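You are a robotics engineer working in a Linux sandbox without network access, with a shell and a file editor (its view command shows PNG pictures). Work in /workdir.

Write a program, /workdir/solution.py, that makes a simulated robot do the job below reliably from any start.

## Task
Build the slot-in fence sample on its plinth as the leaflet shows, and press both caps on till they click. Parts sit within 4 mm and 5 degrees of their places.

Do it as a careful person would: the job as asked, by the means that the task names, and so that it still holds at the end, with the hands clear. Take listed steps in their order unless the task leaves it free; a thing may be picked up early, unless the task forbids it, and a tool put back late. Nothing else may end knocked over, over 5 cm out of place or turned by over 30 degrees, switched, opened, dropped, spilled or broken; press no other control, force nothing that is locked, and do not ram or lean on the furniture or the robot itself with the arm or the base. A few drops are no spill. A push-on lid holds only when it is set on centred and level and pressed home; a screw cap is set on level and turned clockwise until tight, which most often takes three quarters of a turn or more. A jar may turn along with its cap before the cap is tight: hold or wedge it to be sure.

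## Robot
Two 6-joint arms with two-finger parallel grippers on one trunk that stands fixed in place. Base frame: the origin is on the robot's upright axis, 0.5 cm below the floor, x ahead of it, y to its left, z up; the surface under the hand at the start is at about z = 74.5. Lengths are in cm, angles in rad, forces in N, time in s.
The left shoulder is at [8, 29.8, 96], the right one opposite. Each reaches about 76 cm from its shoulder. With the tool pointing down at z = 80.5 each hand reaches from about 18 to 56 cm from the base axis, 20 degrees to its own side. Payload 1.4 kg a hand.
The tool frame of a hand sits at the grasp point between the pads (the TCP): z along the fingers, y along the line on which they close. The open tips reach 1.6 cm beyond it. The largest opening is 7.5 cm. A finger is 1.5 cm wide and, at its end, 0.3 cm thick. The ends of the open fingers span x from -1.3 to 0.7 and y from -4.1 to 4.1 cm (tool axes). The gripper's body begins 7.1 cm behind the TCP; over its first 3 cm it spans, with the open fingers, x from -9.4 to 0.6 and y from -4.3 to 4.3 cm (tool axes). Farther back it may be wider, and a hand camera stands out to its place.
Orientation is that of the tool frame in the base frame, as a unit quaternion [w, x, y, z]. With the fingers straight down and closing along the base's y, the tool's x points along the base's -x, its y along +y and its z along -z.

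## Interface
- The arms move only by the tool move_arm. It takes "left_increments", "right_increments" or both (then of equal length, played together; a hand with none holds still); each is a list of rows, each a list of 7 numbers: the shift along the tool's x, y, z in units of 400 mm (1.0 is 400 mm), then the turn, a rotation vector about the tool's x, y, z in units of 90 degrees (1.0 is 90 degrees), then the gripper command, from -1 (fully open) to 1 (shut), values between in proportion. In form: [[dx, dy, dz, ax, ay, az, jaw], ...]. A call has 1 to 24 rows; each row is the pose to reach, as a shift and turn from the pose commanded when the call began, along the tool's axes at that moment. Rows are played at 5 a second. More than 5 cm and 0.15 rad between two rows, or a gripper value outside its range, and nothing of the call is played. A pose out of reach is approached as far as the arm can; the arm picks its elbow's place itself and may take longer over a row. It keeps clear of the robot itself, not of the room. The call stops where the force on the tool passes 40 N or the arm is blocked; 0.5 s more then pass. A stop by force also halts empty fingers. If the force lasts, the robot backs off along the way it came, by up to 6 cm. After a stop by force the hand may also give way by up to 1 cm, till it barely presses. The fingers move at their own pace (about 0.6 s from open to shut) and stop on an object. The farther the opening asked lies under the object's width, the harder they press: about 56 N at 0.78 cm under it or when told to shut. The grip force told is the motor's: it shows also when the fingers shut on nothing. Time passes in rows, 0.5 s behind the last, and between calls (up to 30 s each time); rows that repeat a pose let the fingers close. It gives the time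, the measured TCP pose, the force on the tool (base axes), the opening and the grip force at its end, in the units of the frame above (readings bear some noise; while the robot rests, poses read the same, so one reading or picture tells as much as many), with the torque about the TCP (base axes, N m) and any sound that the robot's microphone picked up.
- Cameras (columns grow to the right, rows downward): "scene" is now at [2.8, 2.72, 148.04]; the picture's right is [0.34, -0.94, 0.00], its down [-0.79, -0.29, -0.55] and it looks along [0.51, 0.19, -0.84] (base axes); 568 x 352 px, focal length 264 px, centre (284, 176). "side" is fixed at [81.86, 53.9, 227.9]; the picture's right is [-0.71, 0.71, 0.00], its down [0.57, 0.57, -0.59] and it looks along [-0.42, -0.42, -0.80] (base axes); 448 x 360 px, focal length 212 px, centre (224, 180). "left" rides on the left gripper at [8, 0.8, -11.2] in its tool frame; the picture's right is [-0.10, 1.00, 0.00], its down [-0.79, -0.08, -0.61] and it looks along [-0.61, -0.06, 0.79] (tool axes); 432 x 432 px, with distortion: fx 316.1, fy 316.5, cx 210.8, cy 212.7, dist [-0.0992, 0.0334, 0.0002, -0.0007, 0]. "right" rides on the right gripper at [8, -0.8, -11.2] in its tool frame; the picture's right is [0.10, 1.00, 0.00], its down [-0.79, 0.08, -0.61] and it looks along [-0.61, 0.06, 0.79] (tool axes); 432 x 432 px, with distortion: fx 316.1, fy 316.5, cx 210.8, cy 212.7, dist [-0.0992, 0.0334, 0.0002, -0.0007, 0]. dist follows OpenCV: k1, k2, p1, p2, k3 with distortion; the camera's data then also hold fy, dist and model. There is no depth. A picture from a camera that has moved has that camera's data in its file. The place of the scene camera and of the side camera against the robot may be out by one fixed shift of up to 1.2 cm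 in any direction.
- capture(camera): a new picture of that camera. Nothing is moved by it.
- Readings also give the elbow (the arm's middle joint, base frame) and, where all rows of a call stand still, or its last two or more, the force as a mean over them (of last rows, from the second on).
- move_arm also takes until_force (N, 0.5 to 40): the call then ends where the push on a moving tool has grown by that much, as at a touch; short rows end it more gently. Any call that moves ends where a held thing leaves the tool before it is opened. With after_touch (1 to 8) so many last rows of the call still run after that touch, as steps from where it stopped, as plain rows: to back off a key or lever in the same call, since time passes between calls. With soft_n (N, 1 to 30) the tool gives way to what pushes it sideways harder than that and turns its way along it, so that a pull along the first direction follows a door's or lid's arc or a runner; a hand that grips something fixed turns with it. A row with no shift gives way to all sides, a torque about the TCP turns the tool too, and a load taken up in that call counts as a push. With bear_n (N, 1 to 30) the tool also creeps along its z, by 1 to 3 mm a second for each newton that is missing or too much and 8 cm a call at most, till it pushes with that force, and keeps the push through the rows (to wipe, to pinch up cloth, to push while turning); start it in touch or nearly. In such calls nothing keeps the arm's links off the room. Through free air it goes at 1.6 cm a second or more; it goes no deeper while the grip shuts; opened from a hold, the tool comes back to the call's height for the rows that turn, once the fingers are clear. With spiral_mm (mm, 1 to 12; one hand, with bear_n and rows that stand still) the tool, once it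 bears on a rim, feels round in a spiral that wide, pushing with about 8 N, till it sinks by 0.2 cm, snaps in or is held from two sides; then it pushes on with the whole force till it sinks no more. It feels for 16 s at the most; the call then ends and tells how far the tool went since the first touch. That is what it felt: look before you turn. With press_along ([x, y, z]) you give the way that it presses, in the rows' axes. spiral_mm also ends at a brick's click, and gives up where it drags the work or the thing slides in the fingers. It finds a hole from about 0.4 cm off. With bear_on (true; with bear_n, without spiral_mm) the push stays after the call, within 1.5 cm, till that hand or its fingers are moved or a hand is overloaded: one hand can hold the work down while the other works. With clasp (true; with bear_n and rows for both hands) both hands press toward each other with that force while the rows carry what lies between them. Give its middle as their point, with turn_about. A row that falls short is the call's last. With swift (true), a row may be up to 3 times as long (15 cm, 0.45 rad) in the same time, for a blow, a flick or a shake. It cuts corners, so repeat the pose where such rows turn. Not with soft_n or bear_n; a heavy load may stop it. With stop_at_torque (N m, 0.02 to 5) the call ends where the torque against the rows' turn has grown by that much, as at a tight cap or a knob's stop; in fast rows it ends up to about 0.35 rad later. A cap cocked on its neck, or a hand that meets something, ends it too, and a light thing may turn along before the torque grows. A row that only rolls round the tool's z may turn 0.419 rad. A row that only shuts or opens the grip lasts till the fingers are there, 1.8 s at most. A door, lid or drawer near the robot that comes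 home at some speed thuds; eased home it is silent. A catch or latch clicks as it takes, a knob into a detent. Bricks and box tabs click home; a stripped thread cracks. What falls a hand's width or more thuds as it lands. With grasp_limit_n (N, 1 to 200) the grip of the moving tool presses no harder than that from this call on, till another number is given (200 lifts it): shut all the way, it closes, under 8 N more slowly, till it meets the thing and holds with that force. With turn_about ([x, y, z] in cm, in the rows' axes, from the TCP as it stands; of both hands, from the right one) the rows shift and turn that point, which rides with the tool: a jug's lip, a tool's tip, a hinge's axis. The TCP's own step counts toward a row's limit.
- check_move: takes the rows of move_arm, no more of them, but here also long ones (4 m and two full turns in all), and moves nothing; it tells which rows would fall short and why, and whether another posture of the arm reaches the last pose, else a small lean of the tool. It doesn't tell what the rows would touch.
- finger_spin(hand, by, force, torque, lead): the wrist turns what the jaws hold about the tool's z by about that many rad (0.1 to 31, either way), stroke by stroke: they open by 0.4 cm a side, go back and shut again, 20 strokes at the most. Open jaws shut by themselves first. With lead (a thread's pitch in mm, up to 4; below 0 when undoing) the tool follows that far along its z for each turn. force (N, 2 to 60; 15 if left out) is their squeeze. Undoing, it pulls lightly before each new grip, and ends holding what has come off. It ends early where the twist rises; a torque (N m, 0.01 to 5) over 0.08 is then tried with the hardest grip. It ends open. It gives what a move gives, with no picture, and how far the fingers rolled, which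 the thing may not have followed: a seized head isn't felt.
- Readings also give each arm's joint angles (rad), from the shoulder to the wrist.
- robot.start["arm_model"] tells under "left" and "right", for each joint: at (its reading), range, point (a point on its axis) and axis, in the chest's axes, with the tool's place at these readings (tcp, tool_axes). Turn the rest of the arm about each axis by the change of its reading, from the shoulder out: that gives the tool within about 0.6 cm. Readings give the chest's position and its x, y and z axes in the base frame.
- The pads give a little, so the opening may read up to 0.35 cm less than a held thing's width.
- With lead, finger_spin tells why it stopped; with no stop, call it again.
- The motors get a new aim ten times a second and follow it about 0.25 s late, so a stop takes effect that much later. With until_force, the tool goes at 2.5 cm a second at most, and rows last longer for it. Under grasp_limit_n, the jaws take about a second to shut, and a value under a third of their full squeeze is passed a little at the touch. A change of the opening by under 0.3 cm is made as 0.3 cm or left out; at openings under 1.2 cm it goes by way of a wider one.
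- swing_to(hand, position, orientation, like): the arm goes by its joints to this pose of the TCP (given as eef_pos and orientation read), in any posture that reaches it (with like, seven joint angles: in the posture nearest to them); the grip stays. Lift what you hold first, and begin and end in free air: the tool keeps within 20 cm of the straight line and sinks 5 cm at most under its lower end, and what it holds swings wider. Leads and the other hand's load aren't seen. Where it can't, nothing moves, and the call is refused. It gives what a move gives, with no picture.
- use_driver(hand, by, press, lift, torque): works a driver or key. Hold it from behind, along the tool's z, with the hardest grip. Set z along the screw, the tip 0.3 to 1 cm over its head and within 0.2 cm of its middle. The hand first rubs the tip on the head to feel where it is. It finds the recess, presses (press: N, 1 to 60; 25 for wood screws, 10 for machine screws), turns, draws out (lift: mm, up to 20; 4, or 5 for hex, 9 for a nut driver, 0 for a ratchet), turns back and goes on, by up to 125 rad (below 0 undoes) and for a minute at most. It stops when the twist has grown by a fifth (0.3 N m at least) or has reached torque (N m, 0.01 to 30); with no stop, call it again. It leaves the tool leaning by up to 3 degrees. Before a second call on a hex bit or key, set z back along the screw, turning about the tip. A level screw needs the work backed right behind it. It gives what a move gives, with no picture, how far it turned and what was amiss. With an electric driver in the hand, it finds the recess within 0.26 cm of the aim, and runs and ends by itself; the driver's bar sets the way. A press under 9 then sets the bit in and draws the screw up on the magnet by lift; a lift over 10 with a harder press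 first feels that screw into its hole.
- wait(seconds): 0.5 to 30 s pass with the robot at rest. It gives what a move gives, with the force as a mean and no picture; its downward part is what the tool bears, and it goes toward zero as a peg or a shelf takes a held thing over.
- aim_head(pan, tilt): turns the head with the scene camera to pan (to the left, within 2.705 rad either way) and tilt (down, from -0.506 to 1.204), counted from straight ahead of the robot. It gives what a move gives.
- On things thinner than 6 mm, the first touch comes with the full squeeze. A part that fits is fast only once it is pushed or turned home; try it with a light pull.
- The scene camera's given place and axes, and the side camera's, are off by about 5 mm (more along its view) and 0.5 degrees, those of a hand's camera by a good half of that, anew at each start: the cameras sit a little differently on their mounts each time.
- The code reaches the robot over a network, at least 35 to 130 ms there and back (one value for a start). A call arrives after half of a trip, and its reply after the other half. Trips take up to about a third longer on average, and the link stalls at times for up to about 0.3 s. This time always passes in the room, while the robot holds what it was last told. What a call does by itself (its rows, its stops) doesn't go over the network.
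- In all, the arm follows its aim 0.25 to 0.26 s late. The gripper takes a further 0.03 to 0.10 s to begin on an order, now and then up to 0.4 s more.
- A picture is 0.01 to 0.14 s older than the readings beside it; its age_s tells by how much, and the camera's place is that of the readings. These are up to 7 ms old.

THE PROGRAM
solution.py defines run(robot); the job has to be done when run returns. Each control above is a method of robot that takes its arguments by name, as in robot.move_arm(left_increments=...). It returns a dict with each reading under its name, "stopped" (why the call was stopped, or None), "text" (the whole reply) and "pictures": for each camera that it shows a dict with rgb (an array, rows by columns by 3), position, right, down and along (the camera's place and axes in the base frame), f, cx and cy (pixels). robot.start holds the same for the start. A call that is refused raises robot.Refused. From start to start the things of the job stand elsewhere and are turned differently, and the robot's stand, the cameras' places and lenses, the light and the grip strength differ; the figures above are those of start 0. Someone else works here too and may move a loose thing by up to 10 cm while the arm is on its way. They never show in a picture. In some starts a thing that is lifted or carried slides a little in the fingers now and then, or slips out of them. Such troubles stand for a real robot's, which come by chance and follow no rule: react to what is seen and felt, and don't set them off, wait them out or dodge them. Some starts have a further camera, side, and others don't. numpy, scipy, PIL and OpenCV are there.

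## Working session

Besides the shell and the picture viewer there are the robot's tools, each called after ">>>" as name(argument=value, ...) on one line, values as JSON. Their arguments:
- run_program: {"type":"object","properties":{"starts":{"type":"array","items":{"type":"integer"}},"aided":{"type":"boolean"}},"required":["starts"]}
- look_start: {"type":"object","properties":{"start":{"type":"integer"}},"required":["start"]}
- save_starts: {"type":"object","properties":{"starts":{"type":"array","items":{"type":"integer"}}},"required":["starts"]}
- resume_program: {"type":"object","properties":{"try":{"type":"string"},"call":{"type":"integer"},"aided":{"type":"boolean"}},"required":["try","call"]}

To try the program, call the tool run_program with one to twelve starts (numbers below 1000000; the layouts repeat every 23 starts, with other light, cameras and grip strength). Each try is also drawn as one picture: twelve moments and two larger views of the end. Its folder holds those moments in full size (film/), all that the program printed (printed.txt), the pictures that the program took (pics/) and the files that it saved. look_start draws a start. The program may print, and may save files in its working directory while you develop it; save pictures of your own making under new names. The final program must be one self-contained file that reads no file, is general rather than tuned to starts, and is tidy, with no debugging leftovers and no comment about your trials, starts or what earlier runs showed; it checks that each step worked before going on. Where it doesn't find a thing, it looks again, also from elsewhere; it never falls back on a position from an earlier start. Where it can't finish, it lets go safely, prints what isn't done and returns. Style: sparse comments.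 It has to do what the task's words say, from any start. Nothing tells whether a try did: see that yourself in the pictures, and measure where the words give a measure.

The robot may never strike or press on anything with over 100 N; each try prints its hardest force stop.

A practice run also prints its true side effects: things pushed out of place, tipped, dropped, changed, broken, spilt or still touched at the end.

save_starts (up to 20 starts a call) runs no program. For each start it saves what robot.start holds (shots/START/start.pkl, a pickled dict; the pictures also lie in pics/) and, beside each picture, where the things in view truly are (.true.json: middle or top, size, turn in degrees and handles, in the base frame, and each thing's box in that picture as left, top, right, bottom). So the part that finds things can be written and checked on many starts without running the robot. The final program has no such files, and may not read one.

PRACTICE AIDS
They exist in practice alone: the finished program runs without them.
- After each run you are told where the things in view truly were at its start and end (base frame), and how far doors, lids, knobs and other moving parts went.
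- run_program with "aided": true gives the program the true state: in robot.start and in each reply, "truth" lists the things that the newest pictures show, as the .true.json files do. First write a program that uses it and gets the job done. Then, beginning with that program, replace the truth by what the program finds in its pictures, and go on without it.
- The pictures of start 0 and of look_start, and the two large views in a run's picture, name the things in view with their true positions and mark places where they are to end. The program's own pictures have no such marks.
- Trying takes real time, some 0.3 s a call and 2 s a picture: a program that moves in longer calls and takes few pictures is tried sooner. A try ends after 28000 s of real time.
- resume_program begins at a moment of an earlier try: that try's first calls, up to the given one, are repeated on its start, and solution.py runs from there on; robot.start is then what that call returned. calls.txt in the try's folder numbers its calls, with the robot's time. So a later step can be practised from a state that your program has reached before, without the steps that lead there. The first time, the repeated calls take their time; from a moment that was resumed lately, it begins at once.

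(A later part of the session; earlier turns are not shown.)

```bash
cd /workdir && cat src/a_geo.py src/b_world.py
```

```text
"""Builds the slot-in fence sample: posts, rail, slats, rail, caps."""
import contextlib
import copy
import functools
import itertools

import cv2
import numpy as np
from scipy.spatial import ConvexHull
from scipy.spatial.transform import Rotation

# ---------------------------------------------------------------- geometry

X, Y, UP = np.eye(3)
QUARTER = np.pi / 2
deg = np.radians
norm = np.linalg.norm
inv = np.linalg.inv


def unit(v):
    return np.asarray(v, float) / (norm(v, axis=-1, keepdims=True) + 1e-12)


def rot(v):
    return Rotation.from_rotvec(v).as_matrix()


def rotvec(R):
    return Rotation.from_matrix(R).as_rotvec()


def turn(axis, angle):
    R = np.zeros(np.shape(angle) + (3, 3))
    i, j = (axis + 1) % 3, (axis + 2) % 3
    R[..., axis, axis] = 1
    R[..., i, i] = R[..., j, j] = np.cos(angle)
    R[..., j, i] = np.sin(angle)
    R[..., i, j] = -R[..., j, i]
    return R


def wrap(a, period=2 * np.pi):
    return (a + period / 2) % period - period / 2


def pose(p=(0, 0, 0), R=np.eye(3)):
    T = np.zeros(np.broadcast_shapes(np.shape(p)[:-1], np.shape(R)[:-2]) + (4, 4))
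    T[..., :3, :3], T[..., :3, 3], T[..., 3, 3] = R, p, 1
    return T


def apply(T, points):
    out = np.atleast_2d(points) @ np.swapaxes(T[..., :3, :3], -1, -2) + T[..., None, :3, 3]
    return out if np.ndim(points) > 1 else out[..., 0, :]


def shifted(T, d):
    return pose(T[..., :3, 3] + d, T[..., :3, :3])


def twist(v):
    return pose(v[..., :3], rot(v[..., 3:]))


def gap(A, B):
    D = inv(A) @ B
    return norm(D[..., :3, 3], axis=-1), np.arccos(np.clip((np.trace(D, 0, -1, -2) - 2) / 2, -1, 1))


def between(A, B, n):
    k, D = np.linspace(0, 1, n + 1)[1:, None], inv(A) @ B
    return A @ pose(k * D[:3, 3], rot(k * rotvec(D[:3, :3])))


def heading(v):
    return np.arctan2(v[..., 1], v[..., 0])


def tool_axes(toward, lean=0., roll=0.):
    """Fingers down, leaning by `lean` toward a heading, then rolled about themselves."""
    return turn(2, toward) @ turn(1, -lean) @ np.diag([-1., 1., -1.]) @ turn(2, roll)


def grid(*axes):
    return np.array(list(itertools.product(*axes)), float)


def box_distance(points, T, half):
    d = np.abs((points - T[:3, 3]) @ T[:3, :3]) - half
    return norm(np.maximum(d, 0), axis=-1) + np.minimum(d.max(-1), 0)


def ball_distance(centres, others, radii):
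    return (norm(centres[..., None, :] - others[..., None, :, :], axis=-1) - radii).min(-1)


def faces(corners):
    planes = ConvexHull(corners).equations
    return planes[np.unique(np.round(planes, 5), axis=0, return_index=True)[1]]


def crossed(eye, points, solids, shrink=0.):
    """Which lines from the eye to the points pass through one of the convex solids."""
    out = np.zeros(len(points), bool)
    for planes in solids:
        a = points @ planes[:, :3].T + planes[:, 3] + shrink
        b = eye @ planes[:, :3].T + planes[:, 3] + shrink - a
        t = -a / np.where(b == 0, 1e-12, b)
        out |= np.where(b < 0, t, 0).max(1).clip(0) < np.where(b >= 0, t, 1).min(1).clip(max=1)
    return out


# ---------------------------------------------------------------- the arms' build

SIDE = {'left': 1, 'right': -1}
OTHER = {'left': 'right', 'right': 'left'}
LIMITS = np.array([[-1.9, 1.9], [-.7, 2.059], [.035, 3.054], [-1.535, 1.535], [.25, 2.89], [-2.059, 2.059]])
UPPER, FORE, FORE_BEND, LINK = 26.4, np.hypot(24.5, 6.), np.arctan2(6., 24.5), 7.4
WRIST_TO_TCP = np.array([4.4, 0., 16.63])
FULL_OPEN, TIP, FINGER_BALLS = 7.5, 1.6, 22
MASSES = [(1, (0, 0, 13), 1.2), (2, (-5, 0, 13), .9), (3, (-4, 0, 5), .45), (4, (0, 0, 0), .4), (6, (-3, 0, -11), .9)]
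LINK_BALLS = [(1, np.array([(0, 0, z, 4.2) for z in (8, 14, 20)])),
              (2, np.array([(0, 0, 0, 5.5), (-5, 0, 1, 4.5)] + [(-6, 0, z, 3.6) for z in (6, 11, 16, 20)])),
              (3, np.array([(0, 0, 0, 3.8), (-6.5, 0, LINK, 3.6), (-3, 0, 3.5, 3.)]))]
MAST, BEAM = (pose([-3.8, 0, 120]), np.array([3., 3., 32.])), (pose([5, 0, 86]), np.array([12.3, 42.3, 2.3]))


def shoulder(hand):
    return np.array([6., 30. * SIDE[hand], 96.])


def frames(hand, q):
    """The frames of the six joints and of the tool, for one posture or many."""
    q, s = np.asarray(q, float), SIDE[hand]
    steps = [(2, -s * q[..., 0], [2., 0, 0]), (1, q[..., 1], [0, 0, UPPER]), (1, q[..., 2], [-6., 0, 24.5]),
             (1, q[..., 3], [0, 0, LINK]), (0, s * (QUARTER - q[..., 4]), [0., 0, 0]), (2, -s * q[..., 5], WRIST_TO_TCP)]
    R, p, out = np.eye(3), shoulder(hand), []
    for axis, angle, link in steps:
        R = R @ turn(axis, angle)
        out.append(pose(p, R))
        p = p + R @ link
    return out + [pose(p, R)]


def tool_at(hand, q):
    return frames(hand, q)[-1]


def solve(hand, T):
    """Elbow-up joint angles for tool poses, and the room left in rad (below 0: out of reach)."""
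    s, R = SIDE[hand], T[..., :3, :3]
    w = T[..., :3, 3] - R @ WRIST_TO_TCP - shoulder(hand)
    toward = heading(w)
    R = turn(2, -toward) @ R
    pitch = np.arctan2(R[..., 0, 2], R[..., 2, 2]) % (2 * np.pi)
    tilt = np.arcsin(np.clip(-R[..., 1, 2], -1, 1))
    R = turn(0, -tilt) @ turn(1, -pitch) @ R
    r, h = np.hypot(w[..., 0], w[..., 1]) - 2. - LINK * np.sin(pitch), w[..., 2] - LINK * np.cos(pitch)
    c = (r * r + h * h - UPPER ** 2 - FORE ** 2) / (2 * UPPER * FORE)
    bend = np.arccos(np.clip(c, -1, 1))
    q2 = np.arctan2(r, h) - np.arctan2(FORE * np.sin(bend), UPPER + FORE * np.cos(bend))
    q3 = bend + FORE_BEND
    q = np.stack([-s * toward, q2, q3, pitch - q2 - q3, QUARTER - s * tilt, -s * heading(R[..., 0])], -1)
    return q, np.minimum(np.minimum(q - LIMITS[:, 0], LIMITS[:, 1] - q).min(-1), .96 - c)


def torques(hand, q, loads):
    """The joint torques (N m) from loads, each given as (frame, point in it, force in base axes)."""
    F, s = np.array(frames(hand, q)), SIDE[hand]
    axes = F[np.arange(6), :3, (2, 1, 1, 1, 0, 2)] * np.array([-s, 1, 1, 1, -s, -s])[:, None]
    return sum((axes * np.cross(apply(F[k], point) - F[:6, :3, 3], force)).sum(1) * (np.arange(6) <= k) / 100
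               for k, point, force in loads)


def weight_torques(hand, q):
    return torques(hand, q, [(k, centre, -9.81 * mass * UP) for k, centre, mass in MASSES])


def hand_balls(hand, width):
    """Balls (x, y, z, radius) that fill the hand, in the tool frame."""
    finger = [(-.3, .15, 1.3, .3), (.3, .15, 1.3, .3), (-1.2, .3, 0, .4), (.3, .3, 0, .4), (0, .5, -1.8, .55),
              (-2.2, .5, -1.8, .55), (-.2, .8, -3.6, .8), (-3.6, .8, -3.6, .8), (-.4, 1., -5.6, 1.),
              (-3.4, 1., -5.6, 1.), (-6.4, 1., -5.8, 1.)]
    balls = [(x, s * (width / 2 + y), z, r) for x, y, z, r in finger for s in (1, -1)]
    balls += [(x, y, -8.2, 1.3) for x in (-8.3, -5.7, -3.1, -.5) for y in (-3.3, 0, 3.3)]
    balls += [(-4.4, 0, z, 3.2) for z in (-11.5, -15, -18.5)]
    side = .8 * SIDE[hand]
    return np.array(balls + [(8.8, side, -12.3, 2.2), (5.2, side, -13, 1.2), (2.8, side, -13, 1.2), (.4, side, -13, 1.2)])


def arm_balls(hand, q, in_hand):
    """Centres (..., n, 3) and radii of the hand's balls followed by the links' balls."""
    F = frames(hand, q)
    groups = [(6, in_hand)] + LINK_BALLS
    return np.concatenate([apply(F[k], b[:, :3]) for k, b in groups], -2), np.concatenate([b[:, 3] for _, b in groups])


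# ---------------------------------------------------------------- the parts, at nominal size

SOCKET_X, SOCKET_TOP, SOCKET_FLOOR = 11., 5.5, 2.7
POST_HALF, POST_LENGTH, FOOT, GROOVE_HALF, WEB_HALF = 2., 22.7, 3.1, 1., .87
BAR_LENGTH, BAR_THICK, SLAT_HEIGHT = 19.9, 1.8, 3.
CAP_HALF, CAP_HEIGHT, SKIRT, CAP_DEPTH = 2.34, 2.2, 1.2, .78
BEVEL = .055
POST_TOP = SOCKET_FLOOR + POST_LENGTH
STACK = ['rail', 'larch', 'larch', 'larch', 'teal', 'larch', 'rail']


def span(half, middle=0.):
    return middle - half, middle + half


def ring(x, y, z):
    c = [(x[0], y[0], z), (x[1], y[0], z), (x[1], y[1], z), (x[0], y[1], z)]
    return [(c[i - 1], c[i]) for i in range(4)]


def uprights(x, y, z):
    return [((a, b, z[0]), (a, b, z[1])) for a in x for b in y]


def wires(x, y, z):
    return ring(x, y, z[0]) + ring(x, y, z[1]) + uprights(x, y, z)


class Shape:
    """Convex solids, and edges: the `tinted` ones bound faces of the part's own colour."""

    def __init__(self, solids, tinted, plain=()):
        self.solids = [faces(corners) for corners in solids]
        self.edges = np.array(list(tinted) + list(plain), float)
        self.tinted = np.arange(len(self.edges)) < len(tinted)
        self.half, corners = np.ptp(np.concatenate(solids), axis=0) / 2, self.edges[:12].reshape(-1, 3)
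        self.block = np.array([corners.max(0) + corners.min(0), np.ptp(corners, axis=0)]) / 2
        slender = self.half.max() > 4 * np.median(self.half)
        self.ends = (abs(unit(self.edges[:, 1] - self.edges[:, 0]))[:, self.half.argmax()] < .5) & slender


def plinth_shape():
    board = span(17.05), span(6.02), (.49, 2.26)
    solids, plain = [grid(*board)], ring(span(5.5), (-5.1, -3.1), 2.28)
    for x in (-SOCKET_X, SOCKET_X):
        plate, socket = (span(4.02, x), span(4.02), (2.26, 2.68)), (span(2.45, x), span(2.45), (2.68, SOCKET_TOP))
        solids += [grid(*plate), grid(*socket[:2], (2.68, SOCKET_TOP - .1))]
        plain += ring(*plate[:2], 2.68) + uprights(*socket) + ring(*socket[:2], SOCKET_TOP)
    return Shape(solids, wires(*board), plain)


def post_shape():
    w, low, top = span(POST_HALF - BEVEL), BEVEL - POST_LENGTH / 2, POST_LENGTH / 2 - BEVEL
    foot, z = (w, w, (low, low + FOOT - BEVEL)), (low + FOOT - BEVEL, top)
    flanges = [(w, (GROOVE_HALF, w[1]), z), (w, (w[0], -GROOVE_HALF), z)]
    solids = [grid(*b) for b in flanges + [foot, (span(WEB_HALF), span(GROOVE_HALF), z)]]
    tinted = ring(w, w, z[0]) + uprights(w, w, z) + [e for f in flanges for e in ring(*f[:2], top)]
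    return Shape(solids, tinted, uprights(*foot) + ring(w, w, low))


def bar_shape(height):
    box = span(BAR_LENGTH / 2 - BEVEL / 2), span(BAR_THICK / 2 - BEVEL), span(height / 2 - BEVEL)
    return Shape([grid(*box)], wires(*box))


def cap_shape():
    w, low = span(CAP_HALF), -CAP_HEIGHT / 2
    skirt, apex = (w, w, (low, low + SKIRT)), (0, 0, -low)
    return Shape([np.vstack([grid(*skirt), apex])], wires(*skirt) + [(c, apex) for c in grid(w, w, [low + SKIRT])])


def finger_corners(width, side):
    corners = [(.6, 0, TIP), (-.3, 0, TIP), (.6, .3, TIP), (-.3, .3, TIP), (.7, 0, -5.9), (-5.6, 0, -5.9), (.7, 2.5, -5.9),
               (-5.6, 2.5, -5.9)]
    return (np.array(corners) + [0, width / 2, 0]) * [1, side, 1]


SHAPES = {'plinth': plinth_shape(), 'post': post_shape(), 'rail': bar_shape(BAR_THICK), 'larch': bar_shape(SLAT_HEIGHT),
          'teal': bar_shape(SLAT_HEIGHT), 'cap': cap_shape()}
RAIL_FACE = span(BAR_LENGTH / 2), span(BAR_THICK / 2 - BEVEL)
RAIL_TOP = Shape([grid(*RAIL_FACE, span(.01, BAR_THICK / 2 - BEVEL))], ring(*RAIL_FACE, BAR_THICK / 2 - BEVEL))
CORNERS, BOX_EDGES = grid(*[span(1)] * 3), np.array(wires(*[span(1)] * 3))
PLINTH_BOXES = [((0, 0, 1.35), (17.1, 6.1, 1.35))] + [((x, 0, 4), (2.5, 2.5, 1.5)) for x in (-SOCKET_X, SOCKET_X)]
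HAND_SOLIDS = [faces(grid(*b)) for b in [((-9.8, 1.6), span(5.), (-10, -6)), (span(3.6, -4.4), span(3.6), (-21, -10))]]
CAMERA_SOLID = faces(grid((0, 11), span(2.8), (-15, -10)))
LINK_SOLIDS = [(1, faces(grid(span(4.5), span(4.5), (0, 31)))), (2, faces(grid((-10, 3), span(4.5), (-4, 27)))),
               (3, faces(grid((-10, 4), span(4), (-4, 11))))]
ON_EDGE = [np.eye(3), turn(0, QUARTER)]
UPTURNED = turn(0, np.pi - np.arctan2(CAP_HEIGHT - SKIRT, CAP_HALF))
STANCES = {'plinth': [np.eye(3)], 'rail': [np.eye(3)], 'larch': ON_EDGE, 'teal': ON_EDGE, 'cap': [np.eye(3), UPTURNED],
           'post': [np.eye(3), turn(1, QUARTER), turn(1, -QUARTER)]}


def rest_height(kind, R):
    return 0. if kind == 'plinth' else -(R[..., 2, :] @ SHAPES[kind].edges.reshape(-1, 3).T).min(-1)


def spun(kind, quarters):
    """Quarter turns about a part's own axis."""
    return turn(0 if kind in STACK else 2, quarters * QUARTER)


def lookalikes(kind, R):
    if kind == 'cap':
        return [turn(2, heading(R[:, 0]) + k * QUARTER) @ STANCES[kind][k > 0] for k in range(5)]
    if kind != 'post':
        return turn(2, heading(R[:, 0])) @ STANCES[kind]
    if R[2, 2] > .5:
        return R @ turn(2, np.arange(8) * np.pi / 8)
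    return [turn(2, a) @ R @ turn(2, b) for a, b in grid((0, np.pi), (0, QUARTER))]


# ---------------------------------------------------------------- what is believed about the world

JOINT_ERRORS = {'offset': deg([1.5, 1.5, 1.5, 3, 3, 3]), 'gain': [.01, .02, .01, .008, .008, .004],
                'sag': [1e-6, .002, .002, .007, .008, .008], 'sine': [.004] * 6, 'cosine': [.004] * 6,
                'backlash': [.001] * 6, 'slop': [.0015, .0015, .002, .003, .003, .003]}
USUAL_BACKLASH = np.array([-.0025, -.001, 0, 0, -.0005, -.002])
USUAL_POSTURE = np.array([.4, .5, 1.5, .4, QUARTER, 0])


class Thing:
    def __init__(self, kind, slot):
        self.kind, self.slot, self.shape = kind, slot, SHAPES[kind]
        self.on, self.at, self.scaled = None, np.eye(4), np.zeros(3)
        self.found_by, self.failures, self.failures_when_taken = None, 0, 0


class World:
    """One Gaussian belief over the arms' and cameras' errors, the parts' size, the table and every part's pose."""

    def __init__(self, table):
        self.x, self.P = np.zeros(0), np.zeros((0, 0))
        self.slots = {'size': self.extend([.05], 1.), 'table': self.extend([.9], table),
                      'scene': self.extend([.8, .8, .8, .01, .01, .01])}
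        for hand in SIDE:
            self.slots[hand, 'camera'] = self.extend([.25, .25, .45, .005, .005, .005])
            for name, sigma in JOINT_ERRORS.items():
                self.slots[hand, name] = self.extend(sigma, USUAL_BACKLASH if name == 'backlash' else 0.)
        self.things = [Thing(kind, self.extend([1e-4] * 6)) for kind in ['plinth', 'post', 'post', *STACK, 'cap', 'cap']]
        self.plinth, self.prior = self.things[0], (self.x, self.P)
        self.q, self.way, self.opening, self.mount = {}, {hand: np.zeros(6) for hand in SIDE}, {}, {}
        self.forget()

    def forget(self):
        self.x, self.P, self.fixtures = self.prior[0].copy(), self.prior[1].copy(), [MAST, BEAM]
        for thing in self.things:
            thing.on = None

    def extend(self, sigma, value=0.):
        n = len(self.x)
        self.x, self.P = np.r_[self.x, value + np.zeros(len(sigma))], np.pad(self.P, (0, len(sigma)))
        self.doubt(slice(n, None), sigma)
        return slice(n, len(self.x))

    def doubt(self, slot, sigma):
        self.P[slot, slot] += np.diag(np.square(sigma)) if np.ndim(sigma) == 1 else sigma

    def get(self, name, x=None):
        return (self.x if x is None else x)[..., self.slots[name]]

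    @property
    def size(self):
        return self.get('size')[0]

    @property
    def table(self):
        return self.get('table')[0]

    def moved(self, hand, q):
        """Takes new joint readings; the unexplained part of the arm's error fades with the way travelled."""
        step = q - self.q.get(hand, q)
        self.q[hand] = q
        self.way[hand] = np.clip(self.way[hand] + step / .002, -1, 1)
        slot, keep = self.slots[hand, 'slop'], np.exp(-norm(step) / 1.5 - .1 * (abs(step) > .001))
        self.x[slot] *= keep
        self.P[slot] *= keep[:, None]
        self.P[:, slot] *= keep
        self.doubt(slot, np.sqrt(1 - keep ** 2) * JOINT_ERRORS['slop'])

    def joint_error(self, hand, q, x=None):
        factors = 1, q - USUAL_POSTURE, weight_torques(hand, q), np.sin(2 * q), np.cos(2 * q), self.way[hand], 1
        return sum(self.get((hand, name), x) * f for name, f in zip(JOINT_ERRORS, factors))

    def posture(self, hand, x=None):
        return self.q[hand] + self.joint_error(hand, self.q[hand], x)

    def frame(self, name, x=None):
        if name in SIDE:
            return tool_at(name, self.posture(name, x))
        return self.place(self.plinth, x) if name == 'plinth' else pose(self.get('table', x) * UP)

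    def local(self, thing, x=None):
        d, at = (self.x if x is None else x)[..., thing.slot], thing.at
        return pose(at[:3, 3] + d[..., :3] + self.get('size', x) * thing.scaled, rot(d[..., 3:]) @ at[:3, :3])

    def place(self, thing, x=None):
        return self.frame(thing.on, x) @ self.local(thing, x)

    def reach(self, hand, T):
        """As solve, with the room that is left to the true joints and to their commands alike."""
        q, room = solve(hand, T)
        commanded = q - self.get((hand, 'offset'))
        spare = np.minimum(commanded - LIMITS[:, 0], LIMITS[:, 1] - commanded).min(-1)
        return q, np.minimum(room, np.minimum(spare, .96 - np.cos(commanded[..., 2] - FORE_BEND)))

    def spread(self, measure):
        """The standard deviations of what a function of the state gives."""
        L = np.linalg.cholesky(self.P + 1e-14 * np.eye(len(self.x)))
        return norm(measure(self.x + 1e-3 * L.T) - measure(self.x), axis=0) / 1e-3

    def loosen(self, thing, sigma, lengthwise=0.):
        """Allows for the part having moved by this much, and along its length by more."""
        along = np.r_[self.local(thing)[:3, thing.shape.half.argmax()], 0, 0, 0] * lengthwise * thing.shape.ends.any()
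        self.doubt(thing.slot, np.diag(np.square(sigma)) + np.outer(along, along))

    def put(self, thing, on, at, sigma, scaled=(0, 0, 0)):
        """Starts a part's pose afresh: `at` in the frame `on`, plus an offset that scales with the parts."""
        thing.on, thing.at, thing.scaled = on, at, np.array(scaled, float)
        self.x[thing.slot] = self.P[thing.slot] = self.P[:, thing.slot] = 0
        self.doubt(thing.slot, sigma)

    def put_on_table(self, thing, T, spread, swing):
        self.put(thing, 'table', pose(T[:3, 3] * [1, 1, 0], T[:3, :3]), [spread, spread, .01, .001, .001, swing],
                 rest_height(thing.kind, T[:3, :3]) * UP)

    def known(self, kind=None):
        return [t for t in self.things if t.on and (t.on != 'plinth' or self.plinth.on) and kind in (None, t.kind)]

    def held(self, hand):
        return next((t for t in self.things if t.on == hand), None)

    def boxes(self, thing):
        T, s = self.place(thing), self.size
        if thing is not self.plinth:
            return [(T, thing.shape.half * s)]
        return [(T @ pose(s * np.array(middle)), s * np.array(half)) for middle, half in PLINTH_BOXES]
```

```bash
cd /workdir && cat src/c_sight.py
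```

```text
# ---------------------------------------------------------------- seeing

EDGE_NOISE, EDGE_BIAS, MODEL_ERROR = .45, .3, .025
BINS = 12


def ramp(v, low, high):
    return np.clip((v - low) / (high - low), 0, 1).astype(np.float32)


def sample(image, u):
    u = np.float32(u).reshape(len(u), -1, 2)
    return cv2.remap(image, u[..., 0], u[..., 1], cv2.INTER_LINEAR, borderMode=cv2.BORDER_REPLICATE)


class View:
    """A picture, with the means to fit the parts' edges to it and so to correct the world."""

    def __init__(self, world, camera, picture, scale=1.):
        self.world, self.camera, self.picture = world, camera, picture
        self.rng, self.agreed, self.found, self.ends_found = np.random.default_rng(0), [], [], None
        axes = np.c_[picture['right'], picture['down'], picture['along']]
        self.given = pose(picture['position'], Rotation.from_matrix(axes).as_matrix())
        self.f = scale * np.array([picture['f'], picture.get('fy', picture['f'])])
        self.centre, self.dist = scale * np.array([picture['cx'], picture['cy']]) - .5, picture.get('dist', (0, 0))
        self.rgb = cv2.resize(np.float32(picture['rgb']), None, fx=scale, fy=scale, interpolation=cv2.INTER_AREA)
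        self.extent = np.array(self.rgb.shape[1::-1])
        upper = self.rgb[:self.extent[1] * 2 // 3].reshape(-1, 3)
        light = upper.sum(1)
        white = np.median(upper[(light >= np.percentile(light, 55)) & (light <= np.percentile(light, 95))], 0)
        self.rgb *= 160 / np.maximum(white, 20)
        r, g, b = np.log(cv2.GaussianBlur(self.rgb, (0, 0), .7) + 12).transpose(2, 0, 1)
        level = np.exp((r + g + b) / 3) - 12
        orange = ramp((r - b) * np.sqrt(level / 120 + .1), .18, .36) * ramp(r - g, .04, .12)
        teal = ramp(g - r, .12, .3)
        dark, grey = ramp(level, 130, 75), ramp(np.maximum(abs(r - b), abs(r - g)), .35, .2)
        self.like = {'larch': orange, 'cap': orange, 'teal': teal, 'post': dark * grey, 'rail': grey * ramp(level, 35, 60),
                     'plinth': .4 * dark + .6 * ramp(level, 100, 60) * ramp(r - g, .04, .12)}
        self.blueness = b - (r + g) / 2

    def sheen(self):
        """This view with only the bluish sheen left in it that sets a lying rail's top apart from the table."""
        view, near = copy.copy(self), self.f[0] * (1. if self.camera in SIDE else .3)
        tint = cv2.GaussianBlur(128 + 700 * self.blueness, (0, 0), near / 400).clip(0, 255)
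        tint = (tint - cv2.medianBlur(np.uint8(tint), int(near / 2.5) | 1)).clip(-10, 60)
        view.rgb, view.like = np.dstack([40 + tint] * 3), {'rail': ramp(tint, 4, 22) * self.like['rail']}
        vars(view).pop('slopes', None)
        return view

    def eye(self, x=None):
        w = self.world
        if self.camera in SIDE:
            return w.frame(self.camera, x) @ w.mount[self.camera] @ twist(w.get((self.camera, 'camera'), x))
        d = w.get('scene', x)
        return shifted(self.given @ twist(d * [0, 0, 0, 1, 1, 1]), d[..., :3])

    def seen_as(self, thing, x=None):
        """Takes the part's nominal shape into the camera's frame."""
        scale = self.world.get('size', x)
        return inv(self.eye(x)) @ self.world.place(thing, x) @ pose(R=scale[..., None] * np.eye(3))

    def pixels(self, D, points):
        p = apply(D, points)
        xy = p[..., :2] / np.maximum(p[..., 2:], 1)
        r = (xy ** 2).sum(-1, keepdims=True).clip(max=1.5)
        return xy * (1 + self.dist[0] * r + self.dist[1] * r * r) * self.f + self.centre

    def screens(self, *but):
        """What may hide a part: (camera frame to its frame, its solids)."""
        w, eye = self.world, self.eye()
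        out = [(inv(self.seen_as(t)), t.shape.solids) for t in w.known() if t not in but]
        out.append((inv(BEAM[0]) @ eye, [faces(CORNERS * BEAM[1])]))
        return out + [(inv(T) @ eye, solids) for hand in SIDE for T, solids in arm_solids(w, hand, hand != self.camera)]

    def marks(self, thing, D, screens, edges=True, most=40):
        """Points along the part's visible edges: edge index, place, pixel, normal (outward), whether on the outline."""
        E, solids, Di = thing.shape.edges, thing.shape.solids, inv(D)
        lengths = norm(self.pixels(D, E[:, 0]) - self.pixels(D, E[:, 1]), axis=1)
        counts = (lengths * edges / np.where(thing.shape.ends, 3, 5)).astype(int).clip(0, most)
        e = np.repeat(np.arange(len(E)), counts)
        t = (np.arange(len(e)) - np.repeat(np.cumsum(counts) - counts, counts) + .5) / counts[e]
        points = E[e, 0] + t[:, None] * (E[e, 1] - E[e, 0])
        u, p = self.pixels(D, points), apply(D, points)
        ok = (u > 4).all(1) & (u < self.extent - 5).all(1) & (p[:, 2] > 4)
        ok[ok] = ~crossed(Di[:3, 3], points[ok], solids, .04)
        for T, others in screens:
            ok[ok] = ~crossed(T[:3, 3], apply(T, p[ok]), others, .04)
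        e, points, u, p = e[ok], points[ok], u[ok], p[ok]
        n = unit(self.pixels(D, points + .01 * unit(E[e, 1] - E[e, 0])) - u)[:, ::-1] * [-1, 1]
        beside = np.c_[n, 0 * e] * p[:, 2:] * 1.2 / self.f[0]
        plus, minus = (crossed(Di[:3, 3], apply(Di, 3 * (p + s * beside)), solids) for s in (1, -1))
        return e, points, u, np.where((plus & ~minus)[:, None], -n, n), plus != minus

    def snap(self, thing, e, u, n, outline, reach):
        """The offset along each normal to the likeliest edge in the picture, and how far that edge counts."""
        d = np.arange(-int(reach.max()) - 3, int(reach.max()) + 4)
        line, along = u[:, None] + d[:, None] * n[:, None], n[:, None, ::-1] * [-1, 1]
        colour = sum(sample(self.rgb, line + k * along) for k in (-1.5, 0, 1.5)) / 3
        g = norm(colour[:, 2:] - colour[:, :-2], axis=-1)
        before, peak, after = g[:, :-2], g[:, 1:-1], g[:, 2:]
        strength = peak / (colour[:, 2:-2].mean(-1) + 25)
        like = sample(self.like[thing.kind], line)
        inner, outer = like[:, :-4], like[:, 4:]
        fits = np.where(outline[:, None], inner * (1 - .6 * outer), np.maximum(inner, outer))
        fits = np.where(thing.shape.tinted[e, None], fits, 1)
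        score = strength / (strength + .3) * (.1 + fits) * np.exp(-(d[2:-2] / reach[:, None]) ** 2)
        score *= (peak > before) & (peak >= after) & (strength > .12) & (abs(d[2:-2]) <= reach[:, None] + .5)
        best = np.arange(len(u)), score.argmax(1)
        fine = .5 * (before - after) / np.minimum(before - 2 * peak + after, -1e-6)
        return (d[2:-2] + fine)[best], (score > 0)[best] * np.where(fits[best] > .15, 1, .5)

    def slopes(self):
        """For each direction, how plainly an edge runs across it at each pixel."""
        log = np.log(cv2.GaussianBlur(self.rgb, (0, 0), .8) + 20)
        gx, gy = cv2.Sobel(log, -1, 1, 0) / 8, cv2.Sobel(log, -1, 0, 1) / 8
        across = [norm(gx * np.cos(a) + gy * np.sin(a), axis=-1) for a in np.arange(BINS) * np.pi / BINS]
        clean = [np.float32(across[k] - 1.5 * across[k - BINS // 2]).clip(0) for k in range(BINS)]
        return np.array([cv2.GaussianBlur(m / (m + .04), (0, 0), 1.) for m in clean])

    def evidence(self, thing, e, u, n, outline, radius):
        """How well the picture bears out these marks, for every shift of them up to a radius."""
        def around(image, at):
            return cv2.getRectSubPix(image, (2 * radius + 1,) * 2, tuple(np.round(at)))

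        like, total = self.like[thing.kind], 0
        for tinted, at, normal, rim in zip(thing.shape.tinted[e], u, n, outline):
            edge = around(self.slopes[int(round(heading(normal) * BINS / np.pi)) % BINS], at)
            if tinted and rim:
                inner = around(like, at - 2 * normal)
                edge = edge * (.3 + .7 * inner) + .5 * (inner - around(like, at + 3 * normal))
            total = total + edge
        return total / max(len(u), 1)

    def coarse(self, thing, L, marks):
        """Tries poses drawn from the belief, each at every shift; gives the state (in units of L) that matches best."""
        x0 = self.world.x
        e, points, u0, n, outline = (part[::len(part) // 70 + 1] for part in marks)
        J = (self.pixels(self.seen_as(thing, x0 + 1e-3 * L.T), points) - u0) / 1e-3
        mean = J.mean(1)
        C = mean.T @ mean + np.eye(2)
        radius = int(min(3.5 * np.sqrt(C.diagonal().max()) + 2, 90))
        shifts = np.stack(np.meshgrid(*[np.arange(-radius, radius + 1)] * 2), -1)
        prior = .004 * ((shifts @ inv(C)) * shifts).sum(-1)
        best, z = -np.inf, np.zeros(len(x0))
        warp = np.sqrt(((J - mean[:, None]) ** 2).sum(0).mean())
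        for spread in (1., .5, .25):
            for trial in z + spread * self.rng.normal(size=(int(np.clip(8 * warp, 2, 40)), len(z))) * (warp > .5):
                u = self.pixels(self.seen_as(thing, x0 + L @ (trial - mean @ inv(C) @ mean.T @ trial)), points)
                score = self.evidence(thing, e, u, n, outline, radius) - prior
                if score.max() > best:
                    best, z, goal = score.max(), trial, np.round(u) + shifts.reshape(-1, 2)[score.argmax()]
        A, z = J.reshape(len(x0), -1).T / np.sqrt(len(e) / 4), np.zeros(len(x0))
        for _ in range(4):
            miss = (goal - self.pixels(self.seen_as(thing, x0 + L @ z), points)).ravel() / np.sqrt(len(e) / 4)
            z = z + np.linalg.solve(np.eye(len(z)) + A.T @ A, A.T @ miss - z)
        return z

    def fit(self, thing, need=.5, least=14, aligned=False):
        """Fits one part. True: found, and the world is corrected. False: not where it was thought. None: not in view."""
        screens, ways = self.screens(thing), [(self, thing)]
        if (thing.kind, thing.on) == ('rail', 'table'):
            ways.insert(0, (self.sheen, copy.copy(thing)))
            ways[0][1].shape = RAIL_TOP
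        for view, model in ways:
            self.agreed = view.agreed = []
            ends = model.shape.ends & ((thing.kind, thing.on) != ('post', 'table'))
            ends &= len(view.marks(model, view.seen_as(model), screens, ~ends)[0]) >= least
            found = view.match(model, ~ends, screens, need, least, aligned)
            if found:
                self.ends_found = view.match(model, ends, screens, .7, 6, aligned)
                self.found.append(thing)
                break
        return found

    def fit_moved(self, thing, doubt, **demands):
        """Fits a part that may have been moved by this much. If it is not found, the belief stays as it was."""
        before = self.world.P.copy()
        self.world.loosen(thing, doubt)
        found = self.fit(thing, **demands)
        if not found:
            self.world.P = before
        return found

    def fit_best(self, thing, put, merit, guesses, to_beat=-np.inf, **demands):
        """Fits a part from each of the guesses that `put` sets up, and keeps the best fit, if there is any."""
        w, best = self.world, to_beat
        start = chosen = w.x, w.P, self.agreed, dict(vars(thing))
        for guess in guesses:
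            w.x, w.P = start[0].copy(), start[1].copy()
            put(guess)
            if self.fit(thing, **demands) and merit(guess) > best:
                best, chosen = merit(guess), (w.x, w.P, self.agreed, dict(vars(thing), found_by=self.camera))
            self.tried = getattr(self, 'tried', []) + [(guess, w.P is not start[1] and bool(self.agreed) and merit(guess))]  # DEV
        w.x, w.P, self.agreed = chosen[:3]
        vars(thing).update(chosen[3])
        return bool(best > to_beat)

    def likeness(self, thing):
        return np.mean(self.agreed) + .05 * (thing.at[2, 2] == 1) + (.08 * self.grooves(thing) if thing.kind == 'post' else 0)

    def identify(self, thing, T, spread=2.):
        """Fits a part where a search has found it, in all the ways of lying there that look alike."""
        w, eye, belief = self.world, self.eye()[:3, 3], (self.world.x, self.world.P)

        def put(R):
            along = (w.table + rest_height(thing.kind, R) * w.size - eye[2]) / (T[2, 3] - eye[2])
            w.put_on_table(thing, pose(eye + along * (T[:3, 3] - eye), R), spread, {'cap': .3, 'post': .12}.get(thing.kind, .05))

        found = self.fit_best(thing, put, lambda _: self.likeness(thing), lookalikes(thing.kind, T[:3, :3]),
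                              need=.8 if thing is w.plinth else .5, least=10, aligned=thing.kind in STACK)
        if found and thing.kind == 'post' and spread > 1:
            T, (w.x, w.P), thing.on = w.place(thing), belief, None
            return self.identify(thing, T, .7)
        return found

    def identify_fallen(self, thing, T, belief, to_beat):
        """As identify, for a part that does not lie flat; it starts from an earlier belief."""
        w, middle, half = self.world, pose(thing.shape.block[0] * self.world.size), thing.shape.half * self.world.size

        def put(turns):
            w.x, w.P = belief[0].copy(), belief[1].copy()
            R = turn(1, turns[0] * np.pi) @ spun(thing.kind, turns[1])
            w.put(thing, 'table', inv(w.frame('table')) @ T @ middle @ pose(R=R) @ inv(middle), [.4] * 3 + [.06] * 3)

        def merit(_):
            *rise, height = abs(w.local(thing)[2])
            return self.likeness(thing) - (.02 if height + rise @ half > 2 * half[np.argmax(rise)] + 1.2 else .3)

        guesses = grid(range(1 if thing.kind in STACK else 2), range(1 if thing.kind in ('rail', 'cap') else 2))
        return self.fit_best(thing, put, merit, guesses, to_beat, need=.6)

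    def refind(self, thing, in_full_view=False):
        """Fits a held part, which may have swung about the fingertips or have slid far along its length."""
        w, tips, at = self.world, pose(.7 * TIP * UP), self.world.local(thing)

        def slide(way):
            w.x[thing.slot][:3] -= way * at[:3, thing.shape.half.argmax()]
            w.loosen(thing, np.array([.3, 0, .3, 0, .05, 0]) * bool(way), .5 * bool(way))

        def swing(angle):
            w.put(thing, thing.on, tips @ pose(R=turn(1, deg(angle))) @ inv(tips) @ at, [.6, .08, .6, .015, .1, .015])

        def merit(change):
            return sum(self.agreed) - len(self.agreed) / 2 - 9 * bool(change) + 20 * bool(in_full_view and self.ends_found)

        ways = range(-2, 7) if thing.kind == 'post' else range(-6, 7) if in_full_view and thing.kind in STACK else ()
        found = self.fit_best(thing, slide, merit, 1.5 * np.array(ways)) if ways else self.fit(thing)
        return self.fit_best(thing, swing, merit, range(-60, 61, 12), need=.75, least=40) if found is False else found

    def grooves(self, post):
        """Above 0 if the post's grooved sides show a stripe and its flat sides none, below 0 if it is the other way."""
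        total, level = 0., np.log(self.rgb.mean(-1) + 12)
        for k in range(4):
            D = self.seen_as(post) @ pose(R=turn(2, k * QUARTER))
            for x, z, normal in [(1.45, POST_LENGTH / 2, UP)] * 2 + [(POST_HALF, z, X) for z in (-3, 3, 9)]:
                u = self.pixels(D, grid([x], (-1.45, 0, 1.45), [z]))
                a, b, c = sample(level, u)[:, 0]
                facing = unit(inv(D)[:3, 3] - [x, 0, z]) @ normal > .25 and (u > 0).all() and (u < self.extent).all()
                total += (-1) ** k * facing * (abs(a - c) < .25) * (min(abs(b - a), abs(b - c), .4) - .12)
        self.groove = total  # DEV
        return total

    def match(self, thing, edges, screens, need, least, aligned):
        w = self.world
        marks = e, points, u, n, _ = self.marks(thing, self.seen_as(thing), screens, edges)
        if len(e) < least:
            return None
        L = np.linalg.cholesky(w.P + 1e-14 * np.eye(len(w.x)))
        moves = ((self.pixels(self.seen_as(thing, w.x + 1e-3 * L.T), points) - u) * n).sum(-1) / 1e-3
        sigma = (1. if self.camera in SIDE else .5) if aligned else norm(moves, axis=0).max()
        z = self.coarse(thing, L, marks) if sigma > 2.5 else np.zeros(len(w.x))
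        for reach in np.minimum((7, 4, 2.5, 2), 2 + 3 * sigma):
            D = self.seen_as(thing, w.x + L @ z)
            e, points, u, n, outline = self.marks(thing, D, screens, edges)
            if len(e) < least:
                return False
            offset, found = self.snap(thing, e, u, n, outline, np.full(len(e), reach))
            J = ((self.pixels(self.seen_as(thing, w.x + L @ z + 1e-3 * L.T), points) - u) * n).sum(-1).T / 1e-3
            goal, member = offset + J @ z, e == np.unique(e)[:, None]
            bias = EDGE_BIAS ** 2 + (MODEL_ERROR * self.f[0] / np.median(apply(D, points)[:, 2])) ** 2
            for _ in range(4):
                weight = found / (1 + ((goal - J @ z) / (.3 * reach)) ** 2) ** (1 if reach > 3 else 2) / EDGE_NOISE ** 2
                both = np.c_[J, goal]
                sums = (member * weight) @ both
                H = (both.T * weight) @ both - (sums.T / (member @ weight + 1 / bias)) @ sums
                information = np.eye(len(z)) + H[:-1, :-1]
                z = np.linalg.solve(information, H[:-1, -1])
        agree = found * (abs(goal - J @ z) < .6 + 2 * np.sqrt(bias))
        self.agreed += list(agree)
        telling = outline if outline.sum() >= least / 2 else np.ones(len(e), bool)
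        self.last = dict(u=u, n=n, offset=goal - J @ z, agree=agree, found=found, e=e, z=z @ z, sigma=sigma, support=agree[telling].mean())  # DEV
        if agree[telling].mean() < max(need, .45 + z @ z / 60):
            return False
        w.x, w.P = w.x + L @ z, L @ np.linalg.solve(information, L.T)
        return True


def arm_solids(world, hand, whole=True):
    F = frames(hand, world.posture(hand))
    solids = HAND_SOLIDS + [faces(finger_corners(world.opening[hand], side)) for side in (1, -1)]
    if not whole:
        return [(F[6], solids)]
    return [(F[6], solids + [CAMERA_SOLID])] + [(F[k], [planes]) for k, planes in LINK_SOLIDS]


# ---------------------------------------------------------------- searching

# The leaflet's print, on a sheet 40 wide: each patch's middle, half size and darkness.
PRINT = np.array([(9.7, 4.7, 8.7, 3, 1), (-9.5, 5.3, 3.2, 3, 1), (-14.5, 21.2, 4.2, 1.4, 1), (-9, 27.8, 10, 1, .4)]
                 + [(x, z, 2.8, 2.8, .5) for x, z in grid((-14.5, -4.9, 4.9, 14.5), (21.5, 13))[1:]])


class Search:
    """Looks for things whose place is not known, in what the known ones leave free of a picture."""

    def __init__(self, view, backdrop=None, before=()):
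        """`backdrop` is an earlier search of the same scene; what is sought may lie in front of the things `before`."""
        self.view = view = View(view.world, view.camera, view.picture, .5 if view.camera in SIDE else 1.)
        self.world, self.eye = view.world, view.eye()
        xy = (np.stack(np.meshgrid(*[np.arange(0, n, 2) for n in view.extent]), -1) + .5 - view.centre) / view.f
        xy *= 1 - view.dist[0] * (xy ** 2).sum(-1, keepdims=True)
        self.rays, self.shape = 300 * np.c_[xy.reshape(-1, 2), np.ones(xy.size // 2)], xy.shape[:2]
        self.taken = np.pad(np.zeros(view.extent[::-1] - 2, bool), 1, constant_values=True)
        for screen in view.screens(*before):
            self.cover(*screen)
        self.tones = np.log(cv2.GaussianBlur(view.rgb, (0, 0), 1.) + 25)
        if backdrop:
            changed = backdrop.taken | (norm(self.tones - backdrop.tones, axis=-1) > .2)
            changed = cv2.morphologyEx(np.uint8(changed), cv2.MORPH_CLOSE, np.ones((5, 5)))
            view.like = {kind: like if kind == 'plinth' else like * changed for kind, like in view.like.items()}

    def cover(self, T, solids):
        hidden = crossed(T[:3, 3], apply(T, self.rays), solids, -.2).reshape(self.shape)
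        self.taken |= cv2.resize(np.uint8(hidden), tuple(self.view.extent)) > 0

    def index(self, u):
        u = np.rint(u).astype(int).clip(0, self.view.extent - 1)
        return u[..., 1], u[..., 0]

    def shows(self, kind, points):
        """Which points are in plain sight and have the colour of this kind of part."""
        view, (T, half) = self.view.sheen if kind == 'rail' else self.view, self.world.fixtures[-1]
        at = self.index(view.pixels(inv(self.eye), points))
        shown = (view.like[kind][at] > .4) & ~self.taken[at]
        shown[shown] = ~crossed((inv(T) @ self.eye)[:3, 3], apply(inv(T), points[shown]), [faces(CORNERS * half)], 1.)
        return shown

    def outlines(self, kind, T):
        """How well the picture bears out the part's rough outline at each of these poses."""
        view, shape = (self.view.sheen, RAIL_TOP) if kind == 'rail' else (self.view, SHAPES[kind])
        like, (middle, half) = view.like[kind], shape.block * self.world.size
        D = inv(self.eye) @ T @ pose(middle)
        rim = (BOX_EDGES.mean(1) * inv(D)[:, None, :3, 3] > half).sum(-1) == 1
        k = np.nonzero(rim)[0]
        a, b = (view.pixels(D, BOX_EDGES[:, end] * half)[rim] for end in (0, 1))
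        n = unit(b - a)[:, ::-1] * [-1, 1]
        n *= np.sign(((a - view.pixels(D, np.zeros(3))[k]) * n).sum(1, keepdims=True))
        u = a[:, None] + np.array([.1, .3, .5, .7, .9, -.12, 1.12])[:, None] * (b - a)[:, None]
        at, within, beyond = (self.index(u + d * n[:, None]) for d in (0, -1.8, 2.2))
        edge = view.slopes[(np.rint(heading(n) * BINS / np.pi).astype(int)[:, None] % BINS, *at)]
        contrast = (like[within] - like[beyond]).clip(-.3, 1)
        score = np.where(self.taken[beyond], .4 * edge * like[within], edge * (.15 + .5 * contrast) + .45 * contrast)
        score = np.where(self.taken[within], .15, score)
        score, weight = score[:, :5].mean(1) - .4 * score[:, 5:].mean(1).clip(0), np.sqrt(norm(b - a, axis=1))
        core = self.index(view.pixels(D, np.linspace(-.8, .8, 7)[:, None] * half.clip(max=8) * (half == half.max())))
        filled = (like[core] * ~self.taken[core]).mean(1)
        return np.bincount(k, weight * score, len(T)) / (np.bincount(k, weight, len(T)) + 1e-9) * np.sqrt(filled)

    def candidates(self, kind, centre, reach):
        """The likeliest poses of a kind of part on the table round a place, best first, but the outlying ones last."""
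        view, w, half, poses = self.view, self.world, SHAPES[kind].half, []
        xs, ys = np.arange(-reach, reach, .8) + centre[:2, None]
        for R in STANCES[kind]:
            places = grid(xs[abs(xs - 50) < 40], ys, [w.table + rest_height(kind, R) * w.size])
            yaws = np.arange(-np.pi, 0, 1.1 / (abs(R[:2]) @ half).max())
            poses.append(pose(places[self.shows(kind, places), None], turn(2, yaws) @ R).reshape(-1, 4, 4))

        def rank(T):
            scores = np.concatenate([self.outlines(kind, some) for some in np.array_split(T, len(T) // 5000 + 1)])
            return scores * (.3 + .7 * ramp(norm(T[:, :2, 3] - centre[:2], axis=1), 50, 41)) * (.92 + .08 * T[:, 2, 2])

        poses = np.concatenate(poses)
        for _ in range(9):
            scores = rank(poses)
            if scores.max(initial=0) < .1:
                return
            best, poses = poses[np.argsort(-scores)[:60]], poses[scores > .1]
            for spread in (.6, .35, .2):
                d = spread * view.rng.normal(size=(30, len(best), 3)) * (np.arange(30) > 0)[:, None, None]
                swing = d[..., 2] / (abs(best[:, :2, :3]) @ half).max(1)
                tried = pose(best[:, :3, 3] + d * [1, 1, 0], turn(2, swing) @ best[:, :3, :3])
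                scores = rank(tried.reshape(-1, 4, 4)).reshape(30, -1)
                best = tried[scores.argmax(0), np.arange(len(best))]
            T = best[scores.max(0).argmax()]
            self.score = self.outlines(kind, T[None])[0]  # DEV
            if self.outlines(kind, T[None]) > .25:
                yield T
            poses = poses[box_distance(poses[:, :3, 3], T, half / 3) > 1]

    def fallen(self, kind, others=()):
        """The pose, however tilted, that this picture and the others bear out best; None if there is none."""
        w, rng, searches, half = self.world, self.view.rng, (self, *others), SHAPES[kind].half * self.world.size
        places = np.r_[w.place(w.plinth)[:2, 3], w.table] + rng.uniform([-45, -55, .5], [30, 55, 1 + half.max()], (600000, 3))
        for search in searches:
            places = places[search.shows(kind, places)]
        if not len(places):
            return None
        T = pose(rng.choice(places, 200000), Rotation.random(200000, rng).as_matrix())
        spine = apply(T, np.linspace(-.7, .7, 4)[:, None] * half * (half == half.max()))
        T = T[np.argsort(-sum(search.shows(kind, spine).sum(1) for search in searches))[:15000]]
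        for spread in (1, .7, .5, .35, .25, .15, .1, 0):
            lowest = T[:, 2, 3] - w.table - rest_height(kind, T[:, :3, :3]) * w.size
            scores = np.mean([search.outlines(kind, T) for search in searches], 0) * np.interp(lowest, (-1.5, -.4, .4, 6), (0, 1, 1, .6))
            scores *= (kind != 'rail') | (T[:, 2, 2] > .6)
            best, steps = T[np.argsort(-scores)[:100]], spread / np.r_[1, 1, 1, 1.5 * np.sqrt(half @ half - half ** 2)]
            T = np.r_[best, best.repeat(40, 0) @ twist(steps * rng.normal(size=(4000, 6)))]
        self.score = scores.max(); print('  fallen', kind, len(searches), '%.2f' % scores.max(), best[0][:3, 3], best[0][2, :3])  # DEV
        return best[0] if scores.max() > .25 else None

    def leaflet(self):
        """The box that the leaflet and its prop take up, found behind the plinth by the pattern of its print."""
        view, w, xz = self.view, self.world, grid(np.arange(-19.5, 20, 1.5), np.arange(.8, 30, 1.5))
        ink = ramp(PRINT[:, 2:4] - abs(xz[:, None] - PRINT[:, :2]), -.8, .8).prod(-1) @ PRINT[:, 4]
        level = np.log(view.rgb.mean(-1) + 60)
        dark = cv2.GaussianBlur(cv2.morphologyEx(level, cv2.MORPH_CLOSE, np.ones((25, 25))) - level, (0, 0), 2)

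        def foot(p):
            return w.place(w.plinth) @ pose(p[..., :3] * [1, 1, 0], turn(2, p[..., 2]) @ turn(0, -.61))

        best = np.array([[0, 14, 0, 1.04]] * 40)
        for spread in (1, .5, .3, .2, .1, .05):
            p = (best + spread * view.rng.normal(size=(100, 40, 4)) * [6, 5, .25, .05]).reshape(-1, 4)
            seen = dark[self.index(view.pixels(inv(self.eye) @ foot(p), p[:, 3, None, None] * np.insert(xz, 1, 0, 1)))]
            best = p[np.argsort(-unit(seen - seen.mean(1, keepdims=True)) @ ink)[:40]]
        return foot(best[0]) @ pose([0, 5, 15 * best[0, 3]]), np.array([20.4, 5.2, 15.5]) * best[0, 3]
```

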